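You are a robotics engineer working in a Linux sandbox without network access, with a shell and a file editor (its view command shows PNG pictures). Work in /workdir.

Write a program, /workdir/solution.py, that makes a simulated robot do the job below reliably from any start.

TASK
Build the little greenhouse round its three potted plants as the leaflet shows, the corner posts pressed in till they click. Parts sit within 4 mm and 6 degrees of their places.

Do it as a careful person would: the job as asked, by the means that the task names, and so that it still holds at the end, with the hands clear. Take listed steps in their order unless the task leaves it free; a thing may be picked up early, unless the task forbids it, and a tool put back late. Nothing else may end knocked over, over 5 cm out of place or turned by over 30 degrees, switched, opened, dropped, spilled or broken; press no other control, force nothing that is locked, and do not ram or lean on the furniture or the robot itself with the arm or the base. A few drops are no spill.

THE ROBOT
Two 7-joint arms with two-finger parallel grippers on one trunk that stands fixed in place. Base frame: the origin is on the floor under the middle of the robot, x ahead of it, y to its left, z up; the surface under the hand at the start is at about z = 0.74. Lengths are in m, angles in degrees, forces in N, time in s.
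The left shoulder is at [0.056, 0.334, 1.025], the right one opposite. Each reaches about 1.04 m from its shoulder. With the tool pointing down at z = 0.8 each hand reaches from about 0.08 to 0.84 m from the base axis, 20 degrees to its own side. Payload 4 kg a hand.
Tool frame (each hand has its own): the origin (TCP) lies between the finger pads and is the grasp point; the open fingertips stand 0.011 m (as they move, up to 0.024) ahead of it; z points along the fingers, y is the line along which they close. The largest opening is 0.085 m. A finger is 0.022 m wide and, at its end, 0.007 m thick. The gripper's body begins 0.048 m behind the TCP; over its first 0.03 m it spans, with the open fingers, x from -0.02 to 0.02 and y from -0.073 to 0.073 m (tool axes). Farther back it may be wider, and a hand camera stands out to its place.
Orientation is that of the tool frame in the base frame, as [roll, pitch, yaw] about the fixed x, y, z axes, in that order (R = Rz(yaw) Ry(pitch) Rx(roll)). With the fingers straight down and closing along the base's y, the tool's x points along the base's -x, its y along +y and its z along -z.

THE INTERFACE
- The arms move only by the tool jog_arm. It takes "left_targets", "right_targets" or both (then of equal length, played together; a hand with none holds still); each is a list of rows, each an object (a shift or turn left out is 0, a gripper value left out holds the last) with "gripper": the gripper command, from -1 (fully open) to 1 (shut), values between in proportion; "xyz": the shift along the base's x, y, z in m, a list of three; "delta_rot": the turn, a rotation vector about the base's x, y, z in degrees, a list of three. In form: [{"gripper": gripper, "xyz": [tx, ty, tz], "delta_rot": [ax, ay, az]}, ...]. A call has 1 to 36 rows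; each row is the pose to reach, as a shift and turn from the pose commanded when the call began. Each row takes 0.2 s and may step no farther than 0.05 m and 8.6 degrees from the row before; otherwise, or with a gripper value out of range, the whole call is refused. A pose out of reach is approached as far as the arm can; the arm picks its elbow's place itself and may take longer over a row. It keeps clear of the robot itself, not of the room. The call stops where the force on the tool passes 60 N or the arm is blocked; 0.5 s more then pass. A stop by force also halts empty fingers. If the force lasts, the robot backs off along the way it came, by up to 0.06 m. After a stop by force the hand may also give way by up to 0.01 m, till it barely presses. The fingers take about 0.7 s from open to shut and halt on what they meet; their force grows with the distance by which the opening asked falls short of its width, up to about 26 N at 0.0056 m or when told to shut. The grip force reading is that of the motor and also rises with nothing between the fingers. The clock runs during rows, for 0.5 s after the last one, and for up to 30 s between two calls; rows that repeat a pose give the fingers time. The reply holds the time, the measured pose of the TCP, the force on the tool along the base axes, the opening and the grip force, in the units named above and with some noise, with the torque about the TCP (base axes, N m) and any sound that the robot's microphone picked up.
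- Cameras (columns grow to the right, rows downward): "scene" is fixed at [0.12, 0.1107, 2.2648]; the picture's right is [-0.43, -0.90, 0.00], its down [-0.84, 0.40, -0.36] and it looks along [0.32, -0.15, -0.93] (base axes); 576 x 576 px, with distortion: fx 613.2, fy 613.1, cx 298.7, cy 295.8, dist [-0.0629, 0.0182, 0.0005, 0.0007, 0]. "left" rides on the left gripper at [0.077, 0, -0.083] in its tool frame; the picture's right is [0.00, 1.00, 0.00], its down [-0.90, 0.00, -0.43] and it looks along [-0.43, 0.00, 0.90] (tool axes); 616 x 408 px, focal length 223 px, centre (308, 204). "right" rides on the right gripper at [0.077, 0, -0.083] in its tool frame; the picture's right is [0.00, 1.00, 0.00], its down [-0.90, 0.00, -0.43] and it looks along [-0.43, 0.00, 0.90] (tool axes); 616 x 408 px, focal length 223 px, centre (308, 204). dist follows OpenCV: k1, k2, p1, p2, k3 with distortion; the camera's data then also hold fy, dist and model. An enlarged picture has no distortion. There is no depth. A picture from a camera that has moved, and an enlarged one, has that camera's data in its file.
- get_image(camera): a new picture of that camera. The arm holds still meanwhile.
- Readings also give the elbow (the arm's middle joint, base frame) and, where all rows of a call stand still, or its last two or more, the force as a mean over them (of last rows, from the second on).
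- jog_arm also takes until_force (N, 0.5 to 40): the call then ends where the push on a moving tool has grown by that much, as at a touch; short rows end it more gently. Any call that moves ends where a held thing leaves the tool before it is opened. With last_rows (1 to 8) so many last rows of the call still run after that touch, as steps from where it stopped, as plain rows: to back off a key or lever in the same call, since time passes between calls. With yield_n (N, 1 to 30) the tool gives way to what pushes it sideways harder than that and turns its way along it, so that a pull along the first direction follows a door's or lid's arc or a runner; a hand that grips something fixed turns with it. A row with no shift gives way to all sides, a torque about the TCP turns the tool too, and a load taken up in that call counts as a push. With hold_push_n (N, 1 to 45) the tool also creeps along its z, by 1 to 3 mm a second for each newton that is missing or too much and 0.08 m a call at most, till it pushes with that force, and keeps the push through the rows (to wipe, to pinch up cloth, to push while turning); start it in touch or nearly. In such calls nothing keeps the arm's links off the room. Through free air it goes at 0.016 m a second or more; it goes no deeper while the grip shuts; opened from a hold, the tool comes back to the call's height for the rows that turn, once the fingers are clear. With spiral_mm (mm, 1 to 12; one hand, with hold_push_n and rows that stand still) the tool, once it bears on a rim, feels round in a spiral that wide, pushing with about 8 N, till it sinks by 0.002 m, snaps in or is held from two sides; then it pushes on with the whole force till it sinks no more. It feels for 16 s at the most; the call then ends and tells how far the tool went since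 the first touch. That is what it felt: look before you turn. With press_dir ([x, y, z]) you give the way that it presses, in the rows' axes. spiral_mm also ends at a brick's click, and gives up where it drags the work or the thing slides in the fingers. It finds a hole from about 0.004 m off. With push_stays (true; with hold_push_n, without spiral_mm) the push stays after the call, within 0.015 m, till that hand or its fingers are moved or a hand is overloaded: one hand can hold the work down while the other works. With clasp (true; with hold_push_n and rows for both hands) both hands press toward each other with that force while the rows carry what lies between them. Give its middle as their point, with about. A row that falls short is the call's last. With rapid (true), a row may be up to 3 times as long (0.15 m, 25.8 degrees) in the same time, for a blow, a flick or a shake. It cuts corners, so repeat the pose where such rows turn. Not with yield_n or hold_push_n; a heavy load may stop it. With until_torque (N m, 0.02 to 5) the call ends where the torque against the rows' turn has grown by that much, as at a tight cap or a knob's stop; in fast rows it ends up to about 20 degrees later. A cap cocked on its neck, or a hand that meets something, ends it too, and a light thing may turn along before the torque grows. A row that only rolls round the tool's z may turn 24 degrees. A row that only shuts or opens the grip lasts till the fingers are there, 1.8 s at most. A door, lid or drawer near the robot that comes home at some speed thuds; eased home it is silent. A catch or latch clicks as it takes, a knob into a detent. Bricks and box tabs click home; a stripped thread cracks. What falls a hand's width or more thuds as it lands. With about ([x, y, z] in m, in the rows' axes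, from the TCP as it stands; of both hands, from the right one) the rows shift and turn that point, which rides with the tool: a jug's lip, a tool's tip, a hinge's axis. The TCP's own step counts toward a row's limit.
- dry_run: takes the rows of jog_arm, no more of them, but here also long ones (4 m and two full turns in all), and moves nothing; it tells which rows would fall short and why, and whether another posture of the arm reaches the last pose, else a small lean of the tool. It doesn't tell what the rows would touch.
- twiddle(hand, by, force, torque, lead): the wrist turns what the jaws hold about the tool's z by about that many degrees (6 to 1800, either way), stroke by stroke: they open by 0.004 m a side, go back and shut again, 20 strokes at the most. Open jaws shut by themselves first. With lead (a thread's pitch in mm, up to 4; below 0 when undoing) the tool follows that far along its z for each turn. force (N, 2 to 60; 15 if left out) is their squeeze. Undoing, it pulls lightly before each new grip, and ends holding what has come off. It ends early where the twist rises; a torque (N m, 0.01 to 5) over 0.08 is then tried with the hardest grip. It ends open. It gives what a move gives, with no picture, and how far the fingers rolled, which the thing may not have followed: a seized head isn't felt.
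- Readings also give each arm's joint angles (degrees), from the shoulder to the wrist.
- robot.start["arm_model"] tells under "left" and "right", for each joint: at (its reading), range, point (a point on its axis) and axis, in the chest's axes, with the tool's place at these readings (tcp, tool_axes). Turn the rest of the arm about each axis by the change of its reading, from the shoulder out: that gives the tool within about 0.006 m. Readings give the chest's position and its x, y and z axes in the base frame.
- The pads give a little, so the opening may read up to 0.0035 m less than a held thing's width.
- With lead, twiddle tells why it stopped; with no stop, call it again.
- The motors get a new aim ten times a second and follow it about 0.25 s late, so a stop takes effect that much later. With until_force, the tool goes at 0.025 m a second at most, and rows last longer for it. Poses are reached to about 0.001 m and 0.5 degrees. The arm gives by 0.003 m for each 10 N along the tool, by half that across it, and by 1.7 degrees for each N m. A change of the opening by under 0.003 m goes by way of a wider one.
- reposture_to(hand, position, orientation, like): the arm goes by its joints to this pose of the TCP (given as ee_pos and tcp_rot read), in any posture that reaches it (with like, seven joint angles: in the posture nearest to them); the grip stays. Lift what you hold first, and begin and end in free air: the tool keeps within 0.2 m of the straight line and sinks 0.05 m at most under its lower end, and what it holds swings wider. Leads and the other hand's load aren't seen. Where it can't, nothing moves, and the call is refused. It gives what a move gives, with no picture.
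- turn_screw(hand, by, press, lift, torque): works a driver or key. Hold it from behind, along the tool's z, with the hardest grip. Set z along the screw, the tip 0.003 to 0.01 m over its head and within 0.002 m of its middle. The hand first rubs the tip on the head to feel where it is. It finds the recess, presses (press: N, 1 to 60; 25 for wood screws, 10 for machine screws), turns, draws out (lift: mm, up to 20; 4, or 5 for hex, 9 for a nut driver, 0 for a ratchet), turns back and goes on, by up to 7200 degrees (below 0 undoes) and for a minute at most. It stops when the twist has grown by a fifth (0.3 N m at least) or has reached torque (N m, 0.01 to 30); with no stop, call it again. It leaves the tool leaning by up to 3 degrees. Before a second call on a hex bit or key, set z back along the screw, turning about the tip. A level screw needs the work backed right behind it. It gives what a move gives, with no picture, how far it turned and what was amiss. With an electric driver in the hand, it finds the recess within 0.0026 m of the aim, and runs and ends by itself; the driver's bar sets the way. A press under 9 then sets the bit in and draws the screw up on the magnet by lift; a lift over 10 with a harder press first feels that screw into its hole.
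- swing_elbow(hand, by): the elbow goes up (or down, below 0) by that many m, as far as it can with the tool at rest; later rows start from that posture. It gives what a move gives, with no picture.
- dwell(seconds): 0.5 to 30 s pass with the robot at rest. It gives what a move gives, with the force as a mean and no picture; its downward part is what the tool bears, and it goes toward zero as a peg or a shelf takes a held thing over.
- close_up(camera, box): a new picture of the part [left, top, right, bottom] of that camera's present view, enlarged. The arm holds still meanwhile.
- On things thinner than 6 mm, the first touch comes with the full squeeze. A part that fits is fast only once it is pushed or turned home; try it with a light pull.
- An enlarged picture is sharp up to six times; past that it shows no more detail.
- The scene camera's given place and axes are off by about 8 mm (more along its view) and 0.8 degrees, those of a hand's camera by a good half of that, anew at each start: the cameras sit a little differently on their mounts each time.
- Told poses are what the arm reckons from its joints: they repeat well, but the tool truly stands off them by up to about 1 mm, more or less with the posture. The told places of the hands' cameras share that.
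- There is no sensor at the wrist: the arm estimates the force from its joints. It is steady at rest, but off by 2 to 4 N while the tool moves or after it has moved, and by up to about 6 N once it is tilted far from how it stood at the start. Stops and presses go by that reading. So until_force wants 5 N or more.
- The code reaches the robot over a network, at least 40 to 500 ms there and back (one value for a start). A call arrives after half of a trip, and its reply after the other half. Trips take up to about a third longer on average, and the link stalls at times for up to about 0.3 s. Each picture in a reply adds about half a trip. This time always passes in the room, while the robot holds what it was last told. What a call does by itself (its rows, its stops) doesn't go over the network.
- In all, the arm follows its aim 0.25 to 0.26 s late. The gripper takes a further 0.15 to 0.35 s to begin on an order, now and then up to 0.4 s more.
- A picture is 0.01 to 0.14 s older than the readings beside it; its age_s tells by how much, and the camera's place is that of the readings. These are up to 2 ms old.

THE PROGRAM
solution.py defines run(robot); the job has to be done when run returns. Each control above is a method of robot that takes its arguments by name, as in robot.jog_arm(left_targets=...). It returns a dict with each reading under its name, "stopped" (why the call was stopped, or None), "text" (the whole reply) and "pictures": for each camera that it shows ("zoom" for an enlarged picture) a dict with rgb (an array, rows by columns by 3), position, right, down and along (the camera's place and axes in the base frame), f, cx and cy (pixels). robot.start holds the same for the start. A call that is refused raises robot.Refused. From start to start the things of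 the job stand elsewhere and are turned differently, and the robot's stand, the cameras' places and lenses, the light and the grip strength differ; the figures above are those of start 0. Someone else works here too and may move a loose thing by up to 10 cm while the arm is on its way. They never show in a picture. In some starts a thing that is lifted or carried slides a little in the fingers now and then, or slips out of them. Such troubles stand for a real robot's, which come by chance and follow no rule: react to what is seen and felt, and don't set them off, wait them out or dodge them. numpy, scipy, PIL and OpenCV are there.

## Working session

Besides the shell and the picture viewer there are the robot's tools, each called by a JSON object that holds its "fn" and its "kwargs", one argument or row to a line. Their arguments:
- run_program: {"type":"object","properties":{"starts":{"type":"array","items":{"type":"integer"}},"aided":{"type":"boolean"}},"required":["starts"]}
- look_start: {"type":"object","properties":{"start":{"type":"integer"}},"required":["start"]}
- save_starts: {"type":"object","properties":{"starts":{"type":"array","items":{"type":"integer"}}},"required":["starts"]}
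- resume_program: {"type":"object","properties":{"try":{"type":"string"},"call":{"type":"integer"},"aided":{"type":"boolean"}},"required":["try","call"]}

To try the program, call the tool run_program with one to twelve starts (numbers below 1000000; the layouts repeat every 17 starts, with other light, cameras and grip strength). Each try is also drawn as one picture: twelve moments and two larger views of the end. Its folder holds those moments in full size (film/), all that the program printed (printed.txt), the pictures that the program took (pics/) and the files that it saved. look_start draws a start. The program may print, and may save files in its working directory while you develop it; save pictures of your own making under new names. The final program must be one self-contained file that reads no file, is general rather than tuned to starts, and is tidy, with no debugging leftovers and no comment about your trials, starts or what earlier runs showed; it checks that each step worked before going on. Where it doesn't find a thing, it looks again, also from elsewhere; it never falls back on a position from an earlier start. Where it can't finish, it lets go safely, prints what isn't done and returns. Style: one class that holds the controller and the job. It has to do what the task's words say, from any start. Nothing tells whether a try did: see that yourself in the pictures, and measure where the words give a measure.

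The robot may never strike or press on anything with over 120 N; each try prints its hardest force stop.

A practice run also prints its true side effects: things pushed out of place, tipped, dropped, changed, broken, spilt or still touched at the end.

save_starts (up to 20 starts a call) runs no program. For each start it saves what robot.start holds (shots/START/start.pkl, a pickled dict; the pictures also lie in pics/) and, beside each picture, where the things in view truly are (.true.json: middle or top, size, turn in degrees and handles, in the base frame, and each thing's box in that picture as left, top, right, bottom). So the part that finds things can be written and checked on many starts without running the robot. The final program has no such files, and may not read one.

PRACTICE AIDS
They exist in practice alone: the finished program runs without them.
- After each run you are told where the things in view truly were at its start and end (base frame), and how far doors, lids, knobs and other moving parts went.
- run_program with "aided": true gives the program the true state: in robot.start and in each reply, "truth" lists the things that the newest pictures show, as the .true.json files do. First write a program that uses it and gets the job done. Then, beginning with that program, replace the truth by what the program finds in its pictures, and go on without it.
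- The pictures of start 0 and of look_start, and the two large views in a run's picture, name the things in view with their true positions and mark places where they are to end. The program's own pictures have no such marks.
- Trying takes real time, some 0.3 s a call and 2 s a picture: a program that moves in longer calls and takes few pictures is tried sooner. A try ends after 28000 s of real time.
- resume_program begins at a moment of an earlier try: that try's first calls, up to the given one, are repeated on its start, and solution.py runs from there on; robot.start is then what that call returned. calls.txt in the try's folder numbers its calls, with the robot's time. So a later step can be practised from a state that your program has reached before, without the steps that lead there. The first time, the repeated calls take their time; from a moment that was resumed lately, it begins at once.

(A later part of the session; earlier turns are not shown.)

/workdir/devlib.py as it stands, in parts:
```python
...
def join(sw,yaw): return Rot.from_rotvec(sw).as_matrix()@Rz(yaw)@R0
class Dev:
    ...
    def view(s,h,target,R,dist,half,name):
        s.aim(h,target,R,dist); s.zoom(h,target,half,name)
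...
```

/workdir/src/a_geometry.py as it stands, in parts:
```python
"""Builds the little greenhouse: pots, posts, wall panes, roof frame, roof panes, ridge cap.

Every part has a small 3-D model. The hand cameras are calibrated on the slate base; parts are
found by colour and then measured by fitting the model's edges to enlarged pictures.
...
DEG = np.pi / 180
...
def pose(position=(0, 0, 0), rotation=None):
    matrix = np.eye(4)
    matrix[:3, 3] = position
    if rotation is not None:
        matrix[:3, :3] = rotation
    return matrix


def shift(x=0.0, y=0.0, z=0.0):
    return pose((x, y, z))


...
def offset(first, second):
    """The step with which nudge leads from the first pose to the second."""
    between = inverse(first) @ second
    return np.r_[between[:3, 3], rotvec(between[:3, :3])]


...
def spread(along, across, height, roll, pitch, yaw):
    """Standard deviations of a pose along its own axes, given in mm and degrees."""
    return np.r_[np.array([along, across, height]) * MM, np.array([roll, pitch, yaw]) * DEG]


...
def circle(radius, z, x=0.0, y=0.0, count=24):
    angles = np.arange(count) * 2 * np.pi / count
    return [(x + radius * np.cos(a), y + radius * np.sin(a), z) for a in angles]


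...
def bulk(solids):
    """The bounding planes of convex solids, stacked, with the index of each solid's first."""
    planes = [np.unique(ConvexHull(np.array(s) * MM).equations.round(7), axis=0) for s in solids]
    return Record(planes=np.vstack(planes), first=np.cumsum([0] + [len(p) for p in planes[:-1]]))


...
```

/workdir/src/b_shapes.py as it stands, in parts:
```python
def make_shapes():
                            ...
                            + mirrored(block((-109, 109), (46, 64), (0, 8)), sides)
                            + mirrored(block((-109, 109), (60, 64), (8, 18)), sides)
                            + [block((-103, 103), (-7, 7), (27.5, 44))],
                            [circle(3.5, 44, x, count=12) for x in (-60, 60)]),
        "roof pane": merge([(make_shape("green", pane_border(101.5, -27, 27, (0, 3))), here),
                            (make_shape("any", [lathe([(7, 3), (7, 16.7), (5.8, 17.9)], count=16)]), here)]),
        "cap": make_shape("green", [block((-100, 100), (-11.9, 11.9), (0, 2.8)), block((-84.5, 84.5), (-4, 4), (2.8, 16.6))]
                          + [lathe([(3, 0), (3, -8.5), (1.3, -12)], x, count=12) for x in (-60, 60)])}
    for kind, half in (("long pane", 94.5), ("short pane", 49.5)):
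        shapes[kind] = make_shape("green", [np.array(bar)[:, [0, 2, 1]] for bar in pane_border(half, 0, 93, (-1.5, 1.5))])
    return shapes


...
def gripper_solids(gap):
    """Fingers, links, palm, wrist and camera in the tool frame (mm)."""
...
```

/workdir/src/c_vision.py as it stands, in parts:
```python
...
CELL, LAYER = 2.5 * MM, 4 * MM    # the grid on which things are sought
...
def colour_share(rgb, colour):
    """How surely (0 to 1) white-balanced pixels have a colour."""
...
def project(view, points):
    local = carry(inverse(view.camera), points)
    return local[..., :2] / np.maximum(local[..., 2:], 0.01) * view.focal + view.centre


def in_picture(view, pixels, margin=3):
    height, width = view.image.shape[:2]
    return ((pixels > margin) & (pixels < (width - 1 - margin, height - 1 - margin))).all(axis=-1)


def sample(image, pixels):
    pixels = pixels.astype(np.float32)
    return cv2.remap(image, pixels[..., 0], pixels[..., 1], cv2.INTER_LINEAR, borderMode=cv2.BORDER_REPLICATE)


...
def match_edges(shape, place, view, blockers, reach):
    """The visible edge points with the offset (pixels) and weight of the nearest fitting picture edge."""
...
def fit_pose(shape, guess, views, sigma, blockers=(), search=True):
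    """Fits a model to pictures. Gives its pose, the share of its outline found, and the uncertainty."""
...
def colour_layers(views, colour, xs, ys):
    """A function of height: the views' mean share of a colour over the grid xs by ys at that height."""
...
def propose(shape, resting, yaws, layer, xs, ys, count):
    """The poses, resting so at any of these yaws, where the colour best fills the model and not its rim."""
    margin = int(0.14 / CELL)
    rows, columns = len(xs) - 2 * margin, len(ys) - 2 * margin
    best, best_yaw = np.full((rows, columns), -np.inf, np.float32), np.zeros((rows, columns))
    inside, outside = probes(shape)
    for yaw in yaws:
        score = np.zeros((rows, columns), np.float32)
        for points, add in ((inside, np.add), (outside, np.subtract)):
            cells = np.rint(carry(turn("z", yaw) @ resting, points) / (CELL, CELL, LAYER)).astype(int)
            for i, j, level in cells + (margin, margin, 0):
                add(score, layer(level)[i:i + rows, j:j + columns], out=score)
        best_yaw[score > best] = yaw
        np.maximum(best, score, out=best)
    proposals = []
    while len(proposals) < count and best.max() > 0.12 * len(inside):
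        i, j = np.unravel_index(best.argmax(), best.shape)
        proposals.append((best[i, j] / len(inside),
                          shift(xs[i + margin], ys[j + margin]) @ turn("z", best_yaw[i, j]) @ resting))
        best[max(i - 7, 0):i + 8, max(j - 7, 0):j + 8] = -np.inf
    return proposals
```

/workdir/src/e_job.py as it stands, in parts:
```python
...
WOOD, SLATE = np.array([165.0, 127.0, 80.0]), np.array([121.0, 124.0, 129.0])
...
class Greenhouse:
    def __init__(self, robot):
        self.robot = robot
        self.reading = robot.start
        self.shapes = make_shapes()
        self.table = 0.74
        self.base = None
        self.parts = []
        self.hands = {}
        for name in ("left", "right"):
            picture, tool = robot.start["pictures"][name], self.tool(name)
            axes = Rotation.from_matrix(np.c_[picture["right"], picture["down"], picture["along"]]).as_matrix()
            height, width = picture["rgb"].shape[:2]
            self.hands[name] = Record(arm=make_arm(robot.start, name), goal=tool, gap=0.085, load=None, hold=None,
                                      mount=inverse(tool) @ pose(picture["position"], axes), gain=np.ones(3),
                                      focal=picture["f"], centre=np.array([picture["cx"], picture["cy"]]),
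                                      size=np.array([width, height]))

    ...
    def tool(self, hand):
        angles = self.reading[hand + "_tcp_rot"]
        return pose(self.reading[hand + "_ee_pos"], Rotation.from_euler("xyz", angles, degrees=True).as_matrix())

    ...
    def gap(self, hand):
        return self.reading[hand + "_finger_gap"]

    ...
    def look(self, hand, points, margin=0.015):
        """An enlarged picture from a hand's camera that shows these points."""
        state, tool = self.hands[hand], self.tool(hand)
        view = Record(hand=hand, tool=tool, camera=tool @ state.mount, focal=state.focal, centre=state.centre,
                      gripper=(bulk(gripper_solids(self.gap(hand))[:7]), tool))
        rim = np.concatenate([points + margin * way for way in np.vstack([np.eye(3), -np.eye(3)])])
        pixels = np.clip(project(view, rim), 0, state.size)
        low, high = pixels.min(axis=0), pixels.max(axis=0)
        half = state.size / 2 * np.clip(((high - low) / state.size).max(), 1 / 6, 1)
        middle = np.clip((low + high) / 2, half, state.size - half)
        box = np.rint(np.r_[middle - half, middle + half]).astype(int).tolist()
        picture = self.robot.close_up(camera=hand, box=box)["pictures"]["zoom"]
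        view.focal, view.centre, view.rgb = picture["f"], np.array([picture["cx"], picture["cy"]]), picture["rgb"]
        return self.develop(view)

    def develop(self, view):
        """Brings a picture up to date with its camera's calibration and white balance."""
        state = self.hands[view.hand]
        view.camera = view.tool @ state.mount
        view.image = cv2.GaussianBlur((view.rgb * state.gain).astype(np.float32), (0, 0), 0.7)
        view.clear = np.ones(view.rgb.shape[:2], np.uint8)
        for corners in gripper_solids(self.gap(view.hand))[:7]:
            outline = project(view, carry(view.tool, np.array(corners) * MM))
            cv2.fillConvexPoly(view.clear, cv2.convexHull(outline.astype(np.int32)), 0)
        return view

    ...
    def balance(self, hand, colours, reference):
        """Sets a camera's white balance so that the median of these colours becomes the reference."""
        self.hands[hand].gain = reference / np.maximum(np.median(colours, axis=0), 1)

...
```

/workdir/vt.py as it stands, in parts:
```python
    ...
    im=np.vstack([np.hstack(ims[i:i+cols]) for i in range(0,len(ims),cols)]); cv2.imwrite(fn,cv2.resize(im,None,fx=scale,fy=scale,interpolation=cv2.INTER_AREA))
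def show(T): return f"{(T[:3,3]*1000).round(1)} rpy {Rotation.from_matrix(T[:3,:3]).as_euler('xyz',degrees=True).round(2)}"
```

View /workdir/v/ov.png

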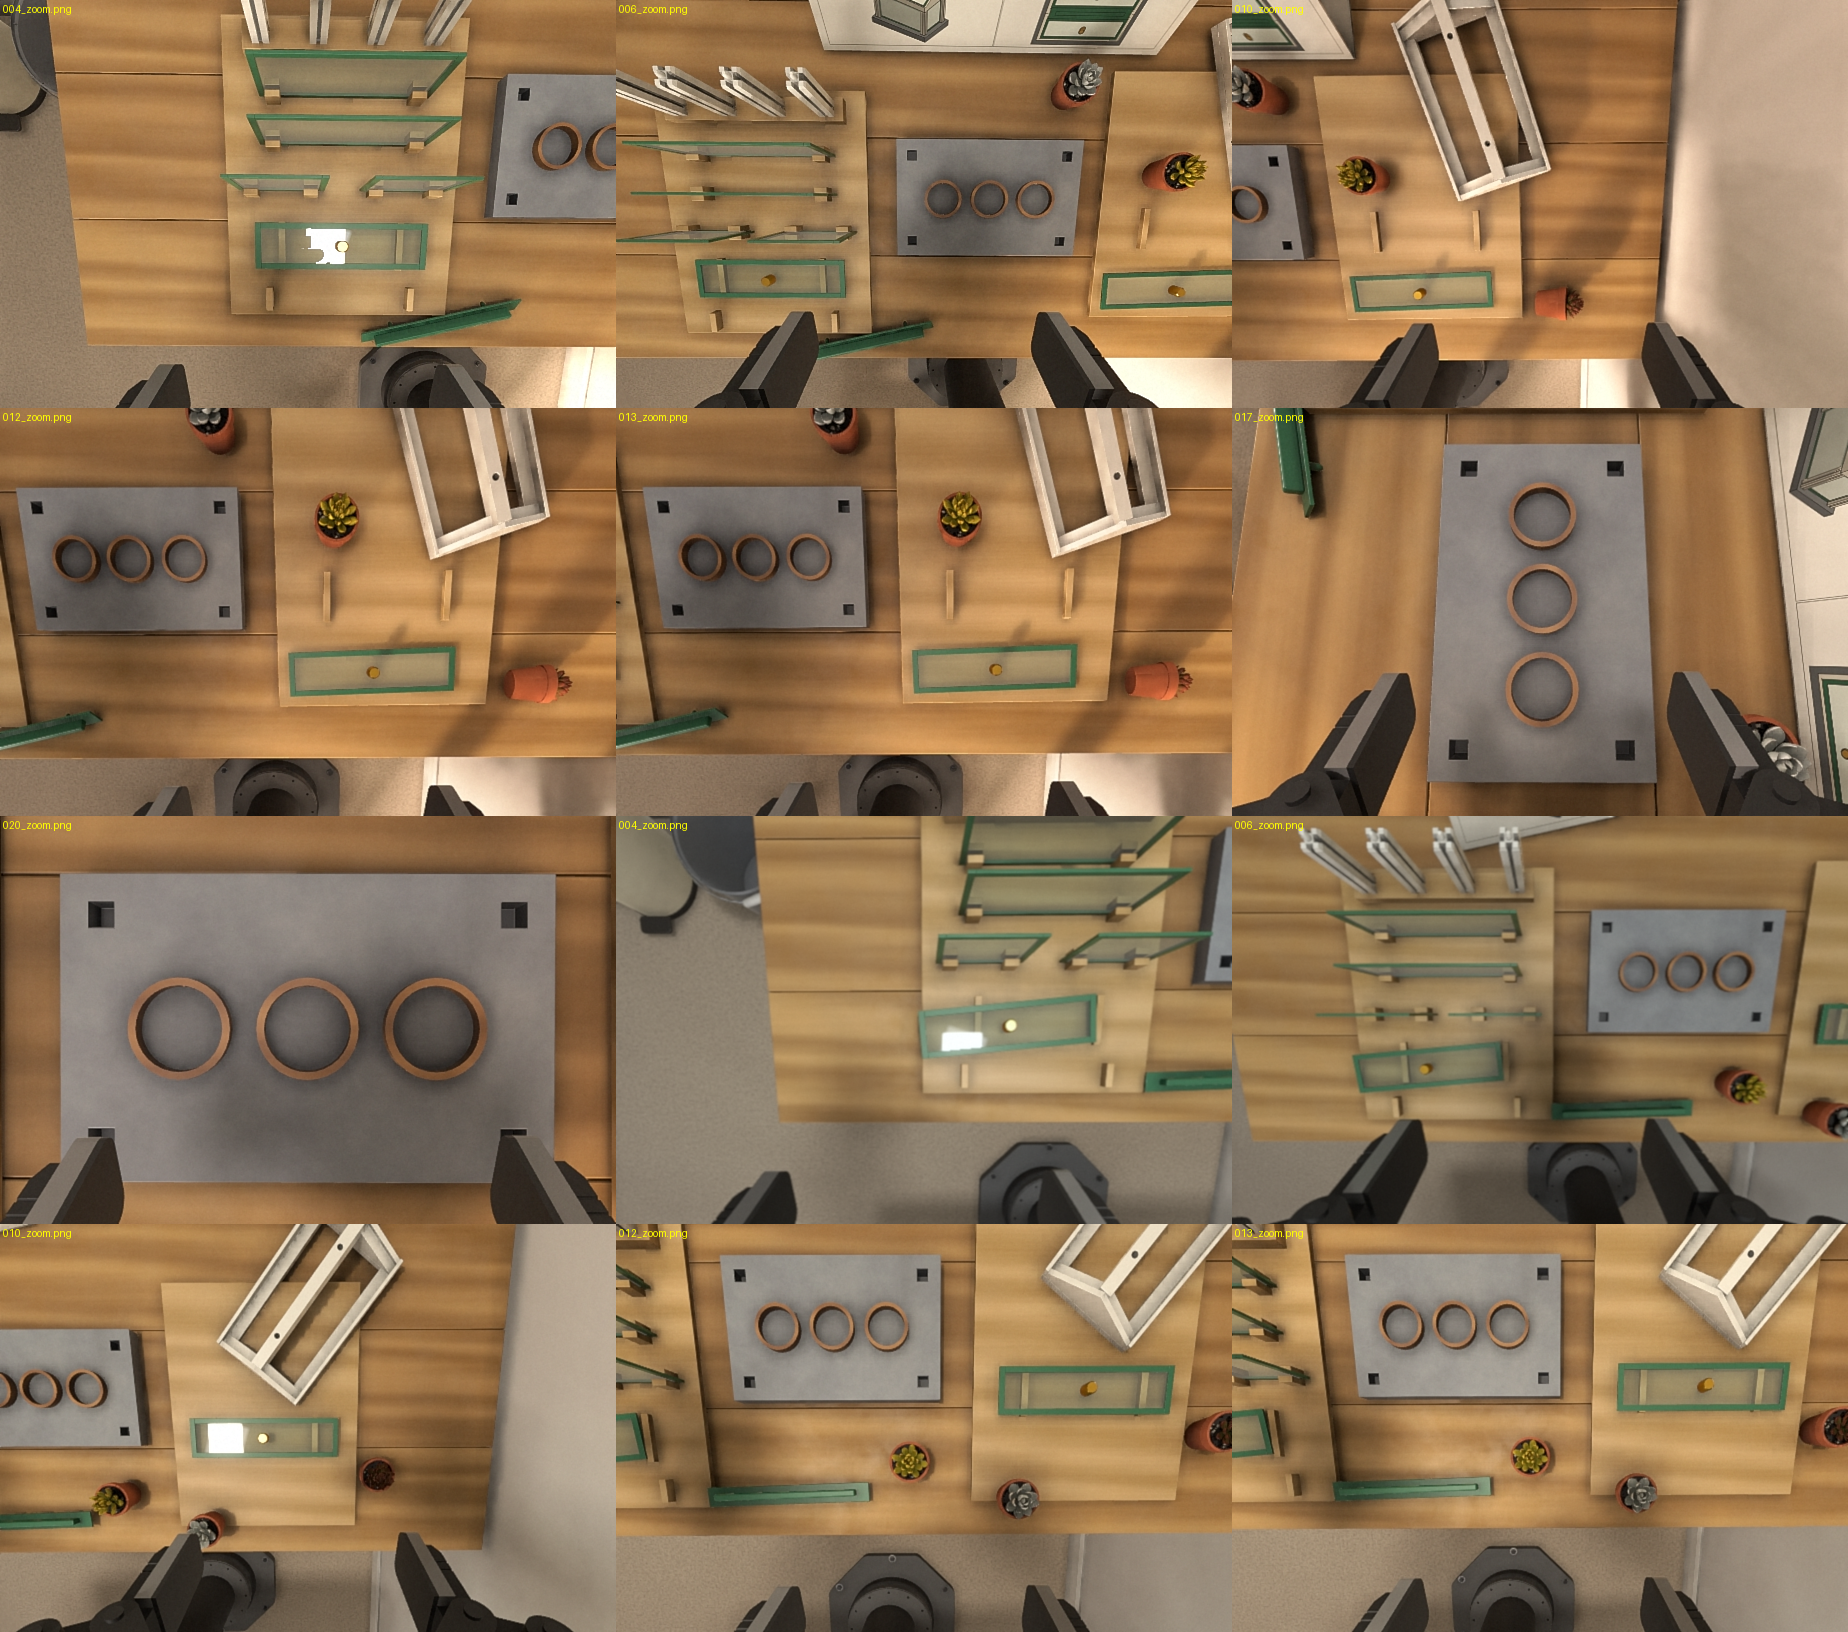

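```bash
cd /workdir && cat > rp.py <<'E'
# replay helpers (dev only)
import glob,pickle,time,json,sys,re
exec(''.join(open(f).read() for f in sorted(glob.glob('/workdir/src/*.py'))))
np.set_printoptions(precision=3,suppress=True,linewidth=200)
KIND={'potted ruby houseleek':'pot','potted white ghost plant':'pot','potted golden sedum':'pot','long wall pane':'long pane','short wall pane':'short pane','roof frame':'frame','roof pane':'roof pane','ridge cap':'cap','corner post':'post','slate base':'base'}
def load(run):
    d=f'/workdir/runs/{run}'; start,log=pickle.load(open(d+'/log.pkl','rb'))[:2]
    g=Greenhouse(Record(start=start)); files=sorted(glob.glob(d+'/pics/*_zoom.png')); views=[]; truth=[]
    for i,(n,k,r) in enumerate(log):
        if not isinstance(r,dict): continue
        truth+=[r.get('truth') or []]
        if n=='close_up':
            f=files.pop(0); h=k['camera']
            if h=='scene': continue
            P=r['pictures']['zoom']; tool=g.tool(h)
            views.append(Record(hand=h,tool=tool,gap=g.gap(h),focal=P['f'],centre=np.array([P['cx'],P['cy']]),rgb=cv2.imread(f)[:,:,::-1].copy(),call=i+1,file=f,truth=r.get('truth'),gripper=(bulk(gripper_solids(g.gap(h))[:7]),tool)))
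        elif 'left_ee_pos' in r: g.reading=r
    return g,[g.develop(v) for v in views],log
def things(start,log):
    """first sighting of every thing"""
    out=[]
    for T in [start.get('truth') or []]+[r.get('truth') or [] for n,k,r in log if isinstance(r,dict)]:
        if isinstance(T,dict): T=[t for x in T.values() for t in x]
        for t in T:
            if t['name'] in KIND and not any(o['name']==t['name'] and np.linalg.norm(np.subtract(o['centre'],t['centre']))<.01 for o in out): out.append(t)
    return out
def draw(v,items,blockers=(),k=2):
    im=cv2.resize(np.clip(v.image,0,255).astype('u1')[:,:,::-1].copy(),None,fx=k,fy=k)
    for sh,T in items:
        m=match_edges(sh,T,v,blockers,2)
        for u,o,w,ol in zip(m.pixels,m.offset,m.weight,m.outline):
            c=((0,255,0) if ol else (255,255,0)) if w>.1 and abs(o)<1.2 else ((0,0,255) if ol else (255,0,255))
            p=((u+.5)*k-.5).round().astype(int).tolist()
            if k<2: im[p[1],p[0]]=c
            else: cv2.circle(im,tuple(p),1,c,-1)
    return im
def tile(ims,cols,fn,scale=1):
    while len(ims)%cols: ims=ims+[ims[0]*0]
    im=np.vstack([np.hstack(ims[i:i+cols]) for i in range(0,len(ims),cols)]); cv2.imwrite(fn,cv2.resize(im,None,fx=scale,fy=scale,interpolation=cv2.INTER_AREA))
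def show(T): return f"{(T[:3,3]*1000).round(1)} rpy {Rotation.from_matrix(T[:3,:3]).as_euler('xyz',degrees=True).round(2)}"
E
python3 - <<'E'
import re
s=open('/workdir/src/e_job.py').read()
s=s.replace("""gripper=(bulk(gripper_solids(self.gap(hand))[:7]), tool))""","""gap=self.gap(hand), gripper=(bulk(gripper_solids(self.gap(hand))[:7]), tool))""").replace("gripper_solids(self.gap(view.hand))[:7]","gripper_solids(view.gap)[:7]")
open('/workdir/src/e_job.py','w').write(s)
E
cat > t1.py <<'E'
from rp import *
for s in [0,1,2,3,5,6,7,8,9,10,11,12]:
    g,V,log=load(f'006_start{s}')
    T=things(g.robot.start,log)
    b=[t for t in T if t['name']=='slate base']
    B=np.array(b[0]['centre']) if b else {0:np.array([.675,-.015,.756]),1:np.array([.625,-.015,.756]),8:np.array([.675,-.015,.756]),9:np.array([.625,-.015,.756])}[s]
    print(s,len(T),B,bool(b))
    pts=np.array([(B[0]+x,B[1]+y,.762) for x in(-.05,-.04,.04,.05) for y in np.linspace(-.08,.08,15)])
    for v in V:
        px=project(v,pts); ok=in_picture(v,px)
        sl=np.median(sample(v.image,px[ok][None])[0],0) if ok.sum()>10 else None
        w=np.array([(x,y,.74) for x in np.linspace(.45,.8,20) for y in np.linspace(-.5,.5,50)]); px=project(v,w); ok=in_picture(v,px)
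        wd=np.median(sample(v.image,px[ok][None])[0],0)
        if V.index(v) in (1,3,5,9): print('    ',v.hand,'slate',None if sl is None else sl.round(),'wood',wd.round(), None if sl is None else (wd/sl*SLATE).round(), 'f',round(v.focal))
E
python3 t1.py
```

```text
0 15 [ 0.675 -0.015  0.756] FalseTraceback (most recent call last):
  File "/workdir/t1.py", line 14, in <module>
    if V.index(v) in (1,3,5,9): print('    ',v.hand,'slate',None if sl is None else sl.round(),'wood',wd.round(), None if sl is None else (wd/sl*SLATE).round(), 'f',round(v.focal))
       ~~~~~~~^^^
ValueError: The truth value of an array with more than one element is ambiguous. Use a.any() or a.all()
```

```bash
cd /workdir && sed -i 's/    for v in V:/    for i,v in enumerate(V):/; s/V.index(v) in/i in/' t1.py && python3 t1.py
```

```text
0 15 [ 0.675 -0.015  0.756] False
     left slate [124. 127. 127.] wood [131. 115.  79.] [128. 112.  81.] f 294
     right slate [153. 148. 140.] wood [157. 130.  83.] [124. 109.  76.] f 333
1 15 [ 0.625 -0.015  0.756] False
     left slate [141. 140. 133.] wood [155. 132.  88.] [133. 117.  85.] f 294
     right slate [132. 124. 114.] wood [139. 112.  72.] [128. 112.  82.] f 334
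2 16 [ 0.575 -0.015  0.756] True
     left slate [143. 140. 140.] wood [146. 120.  84.] [124. 106.  77.] f 295
     right slate [136. 130. 127.] wood [135. 107.  72.] [120. 102.  73.] f 334
     right slate [147. 142. 139.] wood [145. 118.  86.] [119. 103.  80.] f 365
     left slate [127. 124. 125.] wood [131. 109.  75.] [125. 109.  77.] f 365
3 16 [0.625 0.085 0.756] True
     left slate [132. 122. 119.] wood [146. 116.  81.] [134. 118.  87.] f 294
     right slate [119. 116. 114.] wood [136. 108.  71.] [138. 116.  80.] f 333
     right slate [161. 157. 154.] wood [161. 131.  96.] [121. 104.  80.] f 365
5 16 [0.575 0.085 0.756] True
     left slate [102. 100.  98.] wood [140. 113.  78.] [165. 139. 103.] f 295
     right slate [105. 106. 103.] wood [146. 116.  79.] [168. 136.  99.] f 332
     right slate [149. 149. 148.] wood [148. 125.  88.] [120. 104.  77.] f 365
     left slate [148. 145. 144.] wood [153. 124.  84.] [125. 106.  76.] f 367
6 16 [0.625 0.085 0.756] True
     left slate [125. 122. 125.] wood [145. 117.  85.] [140. 120.  88.] f 294
     right slate [93. 93. 97.] wood [109.  88.  63.] [142. 117.  84.] f 333
     right slate [ 99.  99. 103.] wood [100.  83.  64.] [122. 105.  80.] f 366
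7 16 [ 0.625 -0.015  0.756] True
     left slate [146. 145. 146.] wood [158. 132.  91.] [131. 113.  81.] f 295
     right slate [158. 155. 154.] wood [164. 134.  92.] [126. 107.  77.] f 333
     right slate [159. 156. 155.] wood [154. 126.  91.] [117. 100.  76.] f 365
     left slate [144. 143. 144.] wood [146. 122.  89.] [123. 106.  80.] f 366
8 15 [ 0.675 -0.015  0.756] False
     left slate [107.  98.  92.] wood [125.  98.  63.] [141. 124.  88.] f 294
     right slate [125. 114. 107.] wood [128.  99.  65.] [124. 108.  79.] f 334
9 15 [ 0.625 -0.015  0.756] False
     left slate [204. 197. 197.] wood [215. 176. 122.] [127. 110.  80.] f 294
     right slate [225. 220. 224.] wood [221. 184. 133.] [119. 104.  77.] f 333
10 16 [0.625 0.085 0.756] True
     left slate [117. 112. 104.] wood [141. 113.  74.] [145. 125.  92.] f 295
     right slate [115. 109. 104.] wood [143. 106.  68.] [150. 121.  84.] f 333
     right slate [141. 132. 126.] wood [138. 109.  75.] [118. 102.  77.] f 366
11 16 [0.575 0.085 0.756] True
     left slate [106. 101. 101.] wood [148. 119.  84.] [169. 145. 108.] f 295
     right slate [102.  95.  89.] wood [148. 112.  72.] [174. 146. 104.] f 334
     right slate [161. 152. 146.] wood [162. 131.  89.] [122. 107.  79.] f 366
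     left slate [154. 152. 151.] wood [160. 132.  90.] [125. 108.  77.] f 365
12 16 [ 0.675 -0.015  0.756] True
     left slate [150. 151. 157.] wood [157. 135.  96.] [127. 110.  79.] f 295
     right slate [163. 162. 165.] wood [165. 143. 102.] [123. 109.  80.] f 333
     right slate [170. 169. 172.] wood [163. 144. 105.] [116. 105.  79.] f 365
```

```bash
cd /workdir && cat > t1.py <<'E'
from rp import *
ims=[]
for s in [0,1,2,3,5,6,7,8,9,10,11,12]:
    g,V,log=load(f'006_start{s}'); V=V[:4]
    t0=time.time()
    w=np.array([(x,y,.74) for x in np.linspace(.45,.8,20) for y in np.linspace(-.5,.5,50)])
    for h in g.hands:
        g.balance(h,np.vstack([sample(v.image,px[in_picture(v,px)][None])[0] for v in V if v.hand==h for px in [project(v,w)]]),np.array([135,116,83.]))
    V=[g.develop(v) for v in V]
    xs=np.arange(.45-.14,.85+.14,CELL); ys=np.arange(-.35-.14,.35+.14,CELL)
    L=colour_layers(V,'slate',xs,ys)
    P=propose(g.shapes['base'],shift(z=.762),range(-180,0,5),L,xs,ys,3)
    t1=time.time()
    print(s,round(t1-t0,1))
    for sc,T in P:
        f=fit_pose(g.shapes['base'],T,V,spread(6,6,5,.3,.3,3))
        print('   ',round(sc,2),show(T),'->',show(f.pose),round(f.quality,2))
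E
python3 t1.py
```

```text
Traceback (most recent call last):
  File "/workdir/t1.py", line 12, in <module>
    P=propose(g.shapes['base'],shift(z=.762),range(-180,0,5),L,xs,ys,3)
  File "<string>", line 454, in propose
ValueError: operands could not be broadcast together with shapes (160,280) (159,280) (160,280) 
```

```bash
cd /workdir && sed -i 's/margin = int(0.14 \/ CELL)/margin = int(0.16 \/ CELL)/' src/c_vision.py && sed -i 's/\.14/.16/g' t1.py && python3 t1.py
```

```text
0 0.3
    0.22 [672.5 -12.5 762. ] rpy [  0.   0. -90.] -> [671.4  -8.2 750. ] rpy [ -0.16   0.04 -89.71] 0.66
    0.21 [747.5 182.5 762. ] rpy [   0.    0. -145.] -> [740.  186.8 764.1] rpy [   0.01   -0.01 -142.75] 0.24
    0.21 [ 802.5 -225.   762. ] rpy [  0.   0. -40.] -> [ 794.8 -218.1  759. ] rpy [ -0.04  -0.05 -37.19] 0.12
1 0.3
    0.26 [ 750. -270.  762.] rpy [   0.    0. -135.] -> [ 755.8 -267.4  763.2] rpy [   0.     -0.   -133.31] 0.27
    0.22 [ 702.5 -270.   762. ] rpy [  0.   0. -80.] -> [ 710.  -262.8  762.8] rpy [ -0.02  -0.   -86.9 ] 0.35
    0.22 [637.5 -75.  762. ] rpy [  0.   0. -80.] -> [629.3 -72.9 766.7] rpy [ -0.03   0.05 -90.39] 0.42
2 0.3
    0.34 [577.5 -12.5 762. ] rpy [  0.   0. -90.] -> [575.9 -12.2 756.4] rpy [  0.21   0.   -90.18] 0.79
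    0.27 [ 805.  -332.5  762. ] rpy [  0.   0. -80.] -> [ 810.9 -336.9  764.6] rpy [ -0.02   0.   -83.11] 0.23
    0.23 [ 572.5 -187.5  762. ] rpy [  0.   0. -90.] -> [ 569.9 -177.9  762.8] rpy [ -0.     0.   -93.54] 0.19
3 0.3
    0.34 [627.5  85.  762. ] rpy [  0.   0. -90.] -> [628.3  89.8 761.1] rpy [ -0.     0.34 -89.82] 0.67
    0.24 [ 680.  -252.5  762. ] rpy [  0.   0. -10.] -> [ 666.5 -250.6  770.2] rpy [ -0.02  -0.05 -10.46] 0.24
    0.22 [460.  -62.5 762. ] rpy [ 0.  0. -5.] -> [465.4 -66.1 759.1] rpy [ 0.03 -0.01 -2.68] 0.26
5 0.3
    0.35 [575.   82.5 762. ] rpy [  0.   0. -90.] -> [575.8  80.  756.4] rpy [  0.04  -0.   -89.91] 0.73
    0.23 [ 682.5 -192.5  762. ] rpy [   0.    0. -135.] -> [ 674.  -193.6  760.7] rpy [   0.01    0.03 -135.78] 0.19
    0.23 [577.5  25.  762. ] rpy [  0.   0. -90.] -> [575.3  27.8 759.3] rpy [ -0.03   0.05 -89.82] 0.41
6 0.3
    0.29 [625.  85. 762.] rpy [  0.   0. -90.] -> [625.5  88.2 762.5] rpy [ -0.15   0.07 -90.01] 0.75
    0.24 [ 617.5 -105.   762. ] rpy [  0.   0. -95.] -> [621.3 -99.7 759.7] rpy [ -0.01   0.01 -92.85] 0.2
    0.24 [695.  85. 762.] rpy [  0.   0. -50.] -> [683.   77.9 763.4] rpy [ -0.     0.01 -48.07] 0.17
7 0.3
    0.28 [632.5 -17.5 762. ] rpy [  0.   0. -90.] -> [630.2 -14.5 763.9] rpy [ -0.07   0.26 -89.8 ] 0.79
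    0.25 [ 622.5 -207.5  762. ] rpy [  0.   0. -95.] -> [ 626.7 -211.4  763.4] rpy [  0.01  -0.05 -91.9 ] 0.2
    0.24 [ 650. -205.  762.] rpy [  0.   0. -80.] -> [ 645.4 -204.6  764.4] rpy [  0.    -0.04 -80.96] 0.2
8 0.3
    0.34 [675. -10. 762.] rpy [  0.   0. -90.] -> [670.4 -15.5 768.8] rpy [ -0.21  -0.22 -89.89] 0.71
    0.25 [ 785. -300.  762.] rpy [   0.    0. -140.] -> [ 782.9 -299.8  760.6] rpy [  -0.      0.01 -139.06] 0.19
    0.24 [ 682.5 -192.5  762. ] rpy [  0.   0. -85.] -> [ 688.4 -188.4  758.3] rpy [  0.01  -0.02 -81.83] 0.29
9 0.3
    0.29 [622.5  -7.5 762. ] rpy [  0.   0. -90.] -> [622.6  -9.3 757.1] rpy [ -0.15  -0.12 -90.21] 0.7
    0.25 [ 750. -300.  762.] rpy [   0.    0. -135.] -> [ 755.3 -300.7  760.8] rpy [  -0.      0.   -131.83] 0.25
    0.23 [625. -90. 762.] rpy [  0.   0. -90.] -> [621.9 -79.9 758.5] rpy [ -0.09  -0.11 -90.35] 0.44
10 0.3
    0.34 [625.  85. 762.] rpy [  0.   0. -90.] -> [626.3  85.8 761.5] rpy [  0.12   0.05 -90.06] 0.73
    0.22 [735.  132.5 762. ] rpy [ 0.  0. -5.] -> [736.1 130.7 761.5] rpy [-0.01  0.01  0.62] 0.19
    0.21 [700.   82.5 762. ] rpy [  0.   0. -50.] -> [696.4  69.4 763.4] rpy [ -0.02  -0.02 -50.42] 0.19
11 0.3
    0.32 [577.5  87.5 762. ] rpy [  0.   0. -90.] -> [575.5  87.  763.2] rpy [ -0.     0.07 -90.36] 0.8
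    0.23 [575. -45. 762.] rpy [  0.   0. -90.] -> [573.8 -38.5 759.2] rpy [  0.02  -0.06 -90.89] 0.34
    0.22 [577.5  40.  762. ] rpy [  0.   0. -90.] -> [575.5  29.2 758.5] rpy [  0.05  -0.02 -89.99] 0.49
12 0.3
    0.32 [680. -15. 762.] rpy [  0.   0. -90.] -> [676.2 -16.2 761.7] rpy [  0.2   -0.03 -89.71] 0.64
    0.25 [ 800. -350.  762.] rpy [   0.    0. -130.] -> [ 803.5 -351.9  763.6] rpy [   0.01   -0.01 -129.79] 0.3
    0.24 [ 675.  -152.5  762. ] rpy [  0.   0. -95.] -> [ 673.9 -142.2  764.6] rpy [  0.01  -0.02 -92.15] 0.22
```

```bash
cd /workdir && cat > t2.py <<'E'
from rp import *
ims=[]
for s,i in [(0,1),(1,2),(9,1),(9,2),(10,2),(6,1)]:
    g,V,log=load(f'006_start{s}'); V=V[:4]
    w=np.array([(x,y,.74) for x in np.linspace(.45,.8,20) for y in np.linspace(-.5,.5,50)])
    for h in g.hands:
        g.balance(h,np.vstack([sample(v.image,px[in_picture(v,px)][None])[0] for v in V if v.hand==h for px in [project(v,w)]]),np.array([135,116,83.]))
    v=g.develop(V[i])
    ims+=[np.clip(v.image,0,255).astype('u1')[:,:,::-1]]
    ims+=[(np.dstack([colour_share(v.image,c) for c in('white','green','clay')])*255).astype('u1')]
    ims+=[(np.dstack([colour_share(v.image,c) for c in('slate',)*3])*255).astype('u1')]
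tile(ims,3,'v/sh.png',.8)
E
python3 t2.py
```

```text
(no output)
```

View /workdir/v/sh.png

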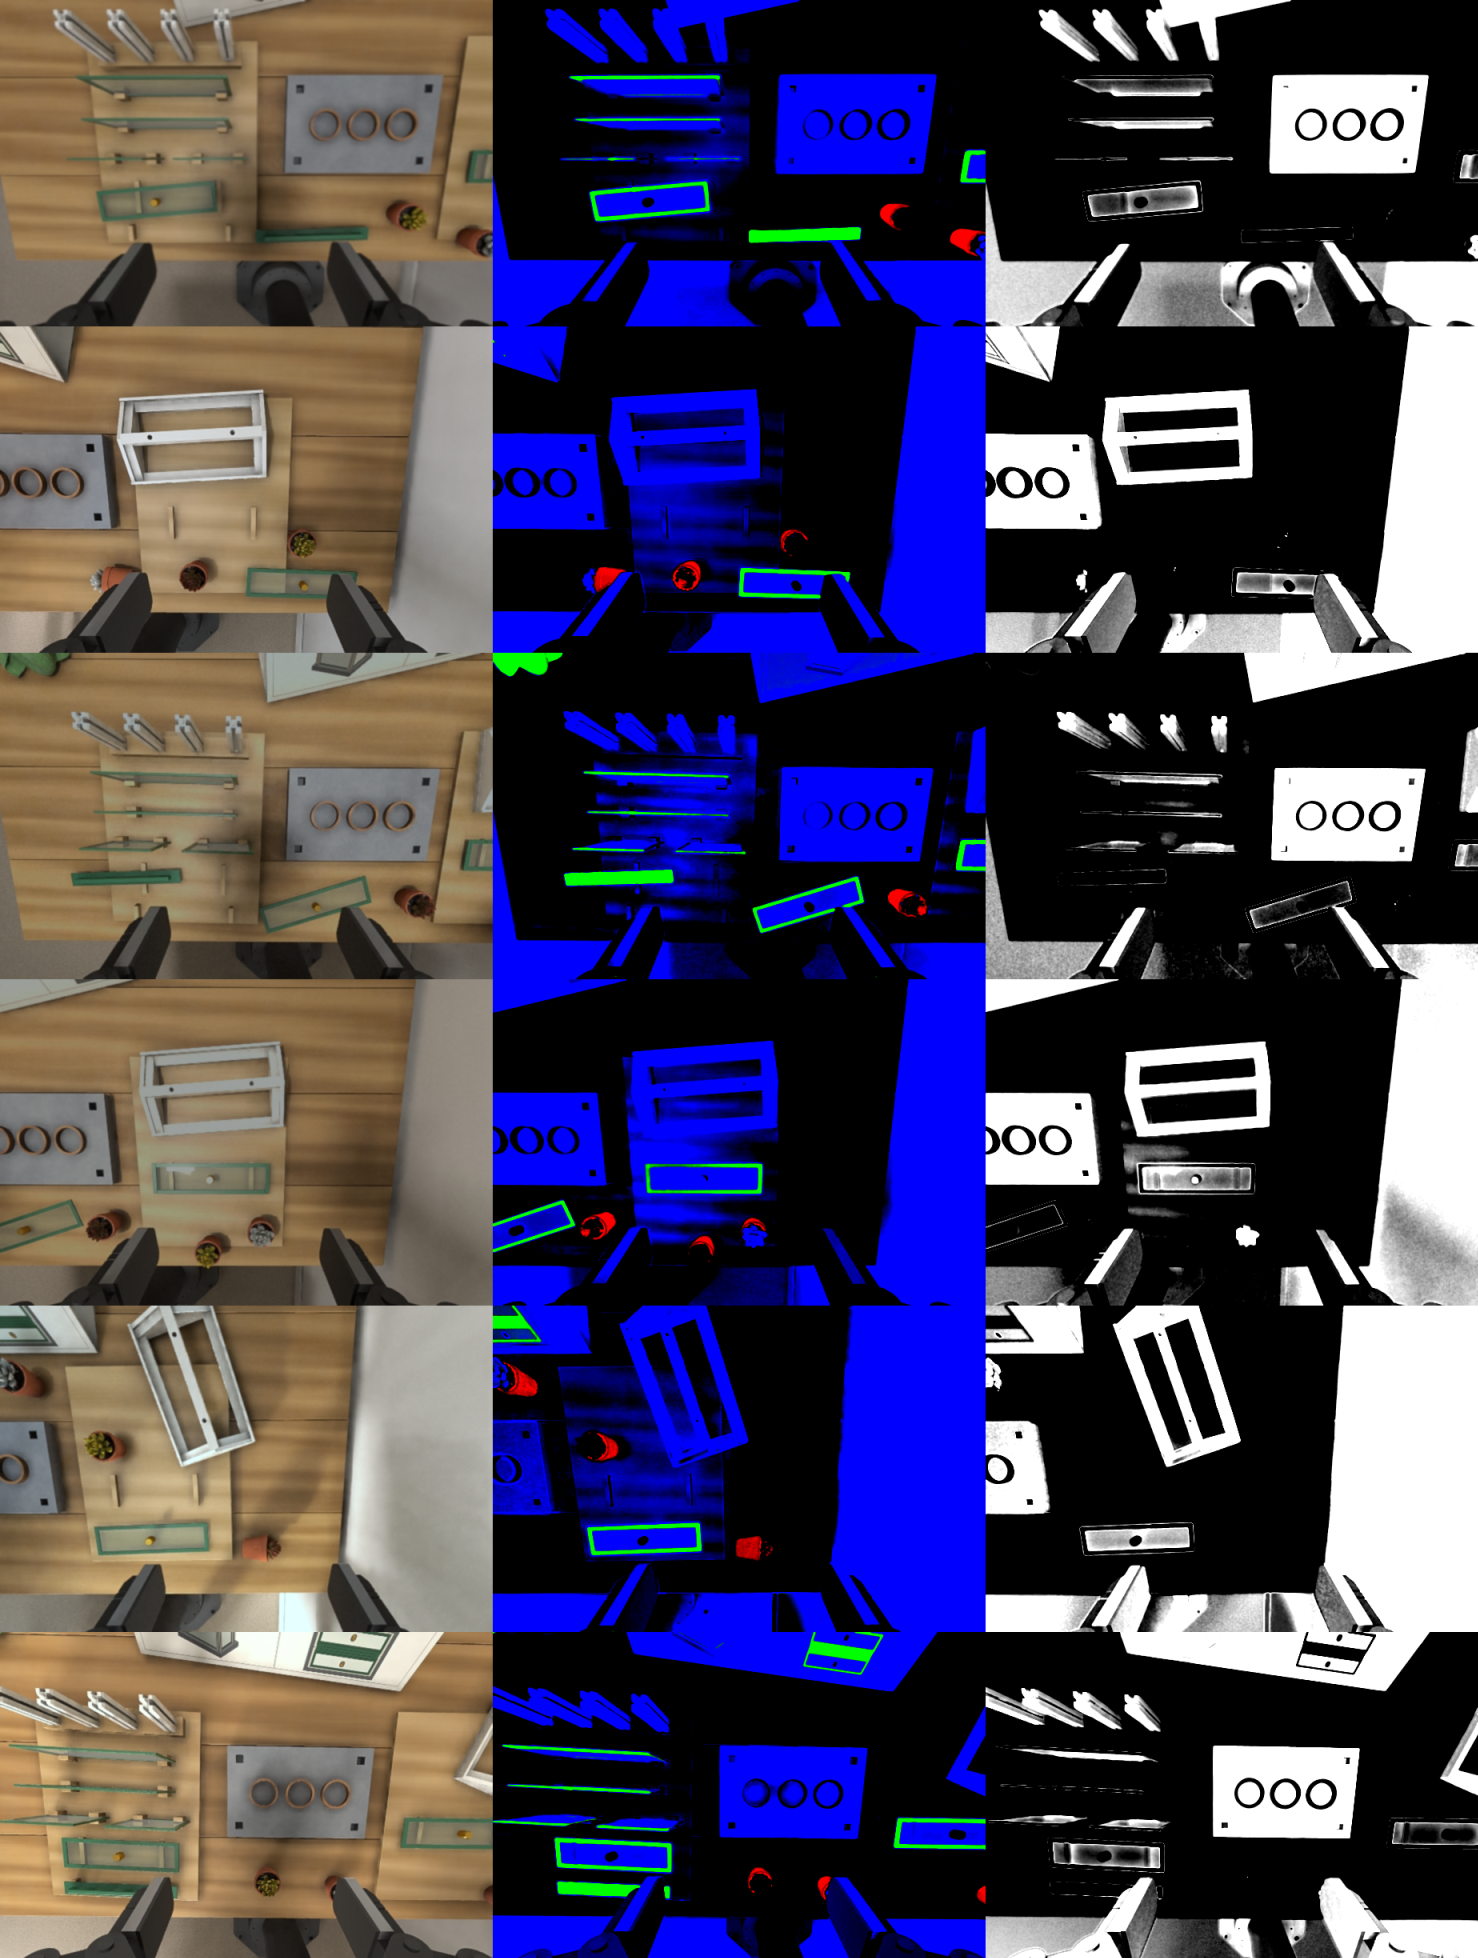

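```bash
cd /workdir && cat > t2.py <<'E'
from rp import *
for s in (2,11):
    g,V,log=load(f'006_start{s}')
    for v in V:
        P=log[v.call-1][2]['pictures']['zoom']
        cam=pose(P['position'],Rotation.from_matrix(np.c_[P['right'],P['down'],P['along']]).as_matrix())
        o=offset(v.camera,cam); print(v.hand,(o[:3]*1000).round(2),(o[3:]/DEG).round(2),P.get('age_s'),P['position'])
print(log[0][2].keys()); print(log[0][2]['text']); print(P)
E
python3 t2.py; grep -n -i -B3 -A3 "snap" runs/005_start4/printed.txt | cut -c1-300 | head -30
```

```text
left [ 0.37 -1.18 -0.31] [ 0.08 -0.09  0.15] 0.045 [0.52  0.42  1.161]
left [ 0.18 -1.15 -0.19] [ 0.18 -0.04 -0.01] 0.028 [0.621 0.172 1.16 ]
right [ 0.81 -0.9  -0.12] [ 0.22  0.08 -0.13] 0.047 [ 0.621 -0.361  1.16 ]
right [ 1.23 -1.03 -0.35] [ 0.11 -0.07  0.05] 0.031 [ 0.521 -0.111  1.16 ]
right [ 1.33 -1.13 -0.37] [ 0.11 -0.07  0.05] 0.034 [ 0.521 -0.111  1.16 ]
right [ 1.47  0.31 -0.44] [ 0.08 -0.05  0.02] 0.05 [ 0.576 -0.056  1.014]
right [ 1.06 -1.1   0.07] [ 0.22  0.02 -0.13] 0.046 [ 0.578 -0.016  1.017]
right [ 2.1  -1.59  0.2 ] [ 0.25  0.07 -0.06] 0.025 [ 0.685 -0.015  0.992]
right [ 0.2  -1.4  -0.03] [ 0.18  0.07 -0.07] 0.047 [ 0.605 -0.051  1.013]
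left [-0.58 -0.9  -0.26] [ 0.11 -0.07  0.05] 0.029 [0.576 0.026 1.014]
left [-0.11 -1.6   0.69] [ 0.08  0.08 -0.08] 0.035 [ 0.579 -0.014  1.018]
left [-0.57 -1.73  0.28] [ 0.17  0.08 -0.02] 0.047 [ 0.684 -0.015  0.993]
left [ 0.34 -0.85 -0.23] [0.08 0.03 0.07] 0.04 [0.605 0.021 1.013]
left [ 0.93 -0.36  0.31] [ 0.12 -0.16 -0.08] 0.112 [0.52  0.419 1.16 ]
left [ 1.69 -0.14 -0.04] [ 0.15 -0.23 -0.11] 0.115 [0.62 0.17 1.16]
right [2.36 2.05 0.81] [ 0.2  -0.15 -0.05] 0.126 [ 0.618 -0.363  1.159]
right [2.13 1.95 0.8 ] [ 0.2  -0.22 -0.06] 0.118 [ 0.518 -0.111  1.159]
right [2.43 1.85 0.78] [ 0.18 -0.25 -0.06] 0.115 [ 0.518 -0.111  1.159]
right [-0.09  2.23  0.4 ] [ 0.15 -0.11 -0.13] 0.116 [0.574 0.042 1.013]
right [1.64 2.32 0.78] [ 0.23 -0.18 -0.12] 0.13 [0.576 0.084 1.016]
right [2.15 1.34 1.08] [ 0.19 -0.12 -0.07] 0.125 [0.681 0.083 0.992]
right [2.28 0.91 0.6 ] [ 0.05 -0.29 -0.1 ] 0.122 [0.603 0.05  1.012]
left [ 0.95 -1.24 -0.01] [-0.07 -0.19 -0.  ] 0.115 [0.574 0.125 1.014]
left [ 1.71 -0.38 -0.45] [ 0.2  -0.17 -0.03] 0.113 [0.576 0.084 1.016]
left [ 1.16  0.02 -0.02] [ 0.15 -0.13 -0.14] 0.128 [0.682 0.085 0.992]
left [1.61 0.2  0.32] [ 0.19 -0.1  -0.17] 0.14 [0.605 0.119 1.012]
dict_keys(['stopped', 'text', 'time_s', 'left_ee_pos', 'left_tcp_rot', 'left_wrist_force', 'left_ft_torque', 'left_finger_gap', 'left_gripper_force', 'left_joint angles', 'left_elbow', 'right_ee_pos', 'right_tcp_rot', 'right_wrist_force', 'right_ft_torque', 'right_finger_gap', 'right_gripper_force', 'right_joint angles', 'right_elbow', "left joints allow a turn about the tool's z of", 'chest position', 'chest axes', 'truth', 'pictures'])
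time_s: 5.0
left_ee_pos: [0.4673, 0.402, 1.0571]
left_tcp_rot: [-175.1, -12.3, -23.2]
left_wrist_force: [-0.4, -1.2, 0.7]
left_ft_torque: [0.14, -0.14, -0.02]
left_finger_gap: 0.0852
left_gripper_force: 0.1
left_joint angles: [-41.0, 7.6, -32.4, 99.2, 1.9, 61.3, 31.3]
left_elbow: [0.0949, 0.3688, 1.4422]
right_ee_pos: [0.5376, -0.0793, 1.0087]
right_tcp_rot: [-179.9, 0.1, -180.0]
right_wrist_force: [0.6, -0.6, -0.3]
right_ft_torque: [0.05, -0.06, 0.26]
right_finger_gap: 0.0852
right_gripper_force: 0.0
right_joint angles: [11.6, 36.7, -31.4, 66.8, 18.5, 81.1, 139.4]
right_elbow: [0.3051, -0.2859, 1.3639]
left joints allow a turn about the tool's z of: [210.0, -210.0]
chest position: [0.0, -0.0, 1.0249]
chest axes: [[1.0, 0.0, 0.0], [0.0, 1.0, 0.0], [0.0, 0.0, 1.0]]
{'position': array([0.605, 0.119, 1.012]), 'right': array([ 0.768, -0.641,  0.002]), 'down': array([-0.631, -0.755,  0.178]), 'along': array([-0.113, -0.138, -0.984]), 'f': 328.4, 'cx': 312.4, 'cy': 225.4, 'age_s': 0.14}
18-l to [0.68  0.085 0.857] err [-0.2 -0.1  0.5] [0.09 0.1  0.14] F [0.6, -0.5, 1.3] gap 0.018 q [ 28.  44.   2.  82.  17.  32. -40.] elb [0.3229, 0.196, 1.3249] None
19-   post_over [257, 206, 359, 273] 1346.4 [ 0.0768  0.0007 -0.0841] [-0.4315 -0.0001  0.9022] [-0.0002  1.      0.0002]
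20-l to [0.68  0.085 0.831] err [-0.2  0.   7.4] [-0.   0.1  0.2] F [-1.7, -1.8, -1.0] gap 0.018 q [ 28.  46.   3.  83.  18.  30. -40.] elb [0.329, 0.191, 1.3171] stopped in row 6 (left hand): the force on the tool changed by as much as was asked; the commanded pose now lies on the row's line, as fa
21:    ["left joints allow a turn about the tool's z of: [250.0, -190.0]", 'heard: snap', "stopped in row 6 (left hand): the force on the tool changed by as much as was asked; the commanded pose now lies on the row's line, as far along as the tool got"]
22-l to [0.6798 0.085  0.8364] err [-0.1  0.   2. ] [-0.   0.1  0.2] F [-1.6, -2.5, 1.9] gap 0.018 q [ 28.  46.   3.  83.  18.  30. -40.] elb [0.329, 0.191, 1.3171] None
23-    ["left joints allow a turn about the tool's z of: [250.0, -190.0]"]
24-l to [0.6798 0.085  0.8344] err [-0.1  0.   4.1] [-0.  -0.   0.2] F [-1.7, -2.4, 5.2] gap 0.018 q [ 28.  46.   3.  83.  18.  30. -40.] elb [0.329, 0.191, 1.3171] None
```

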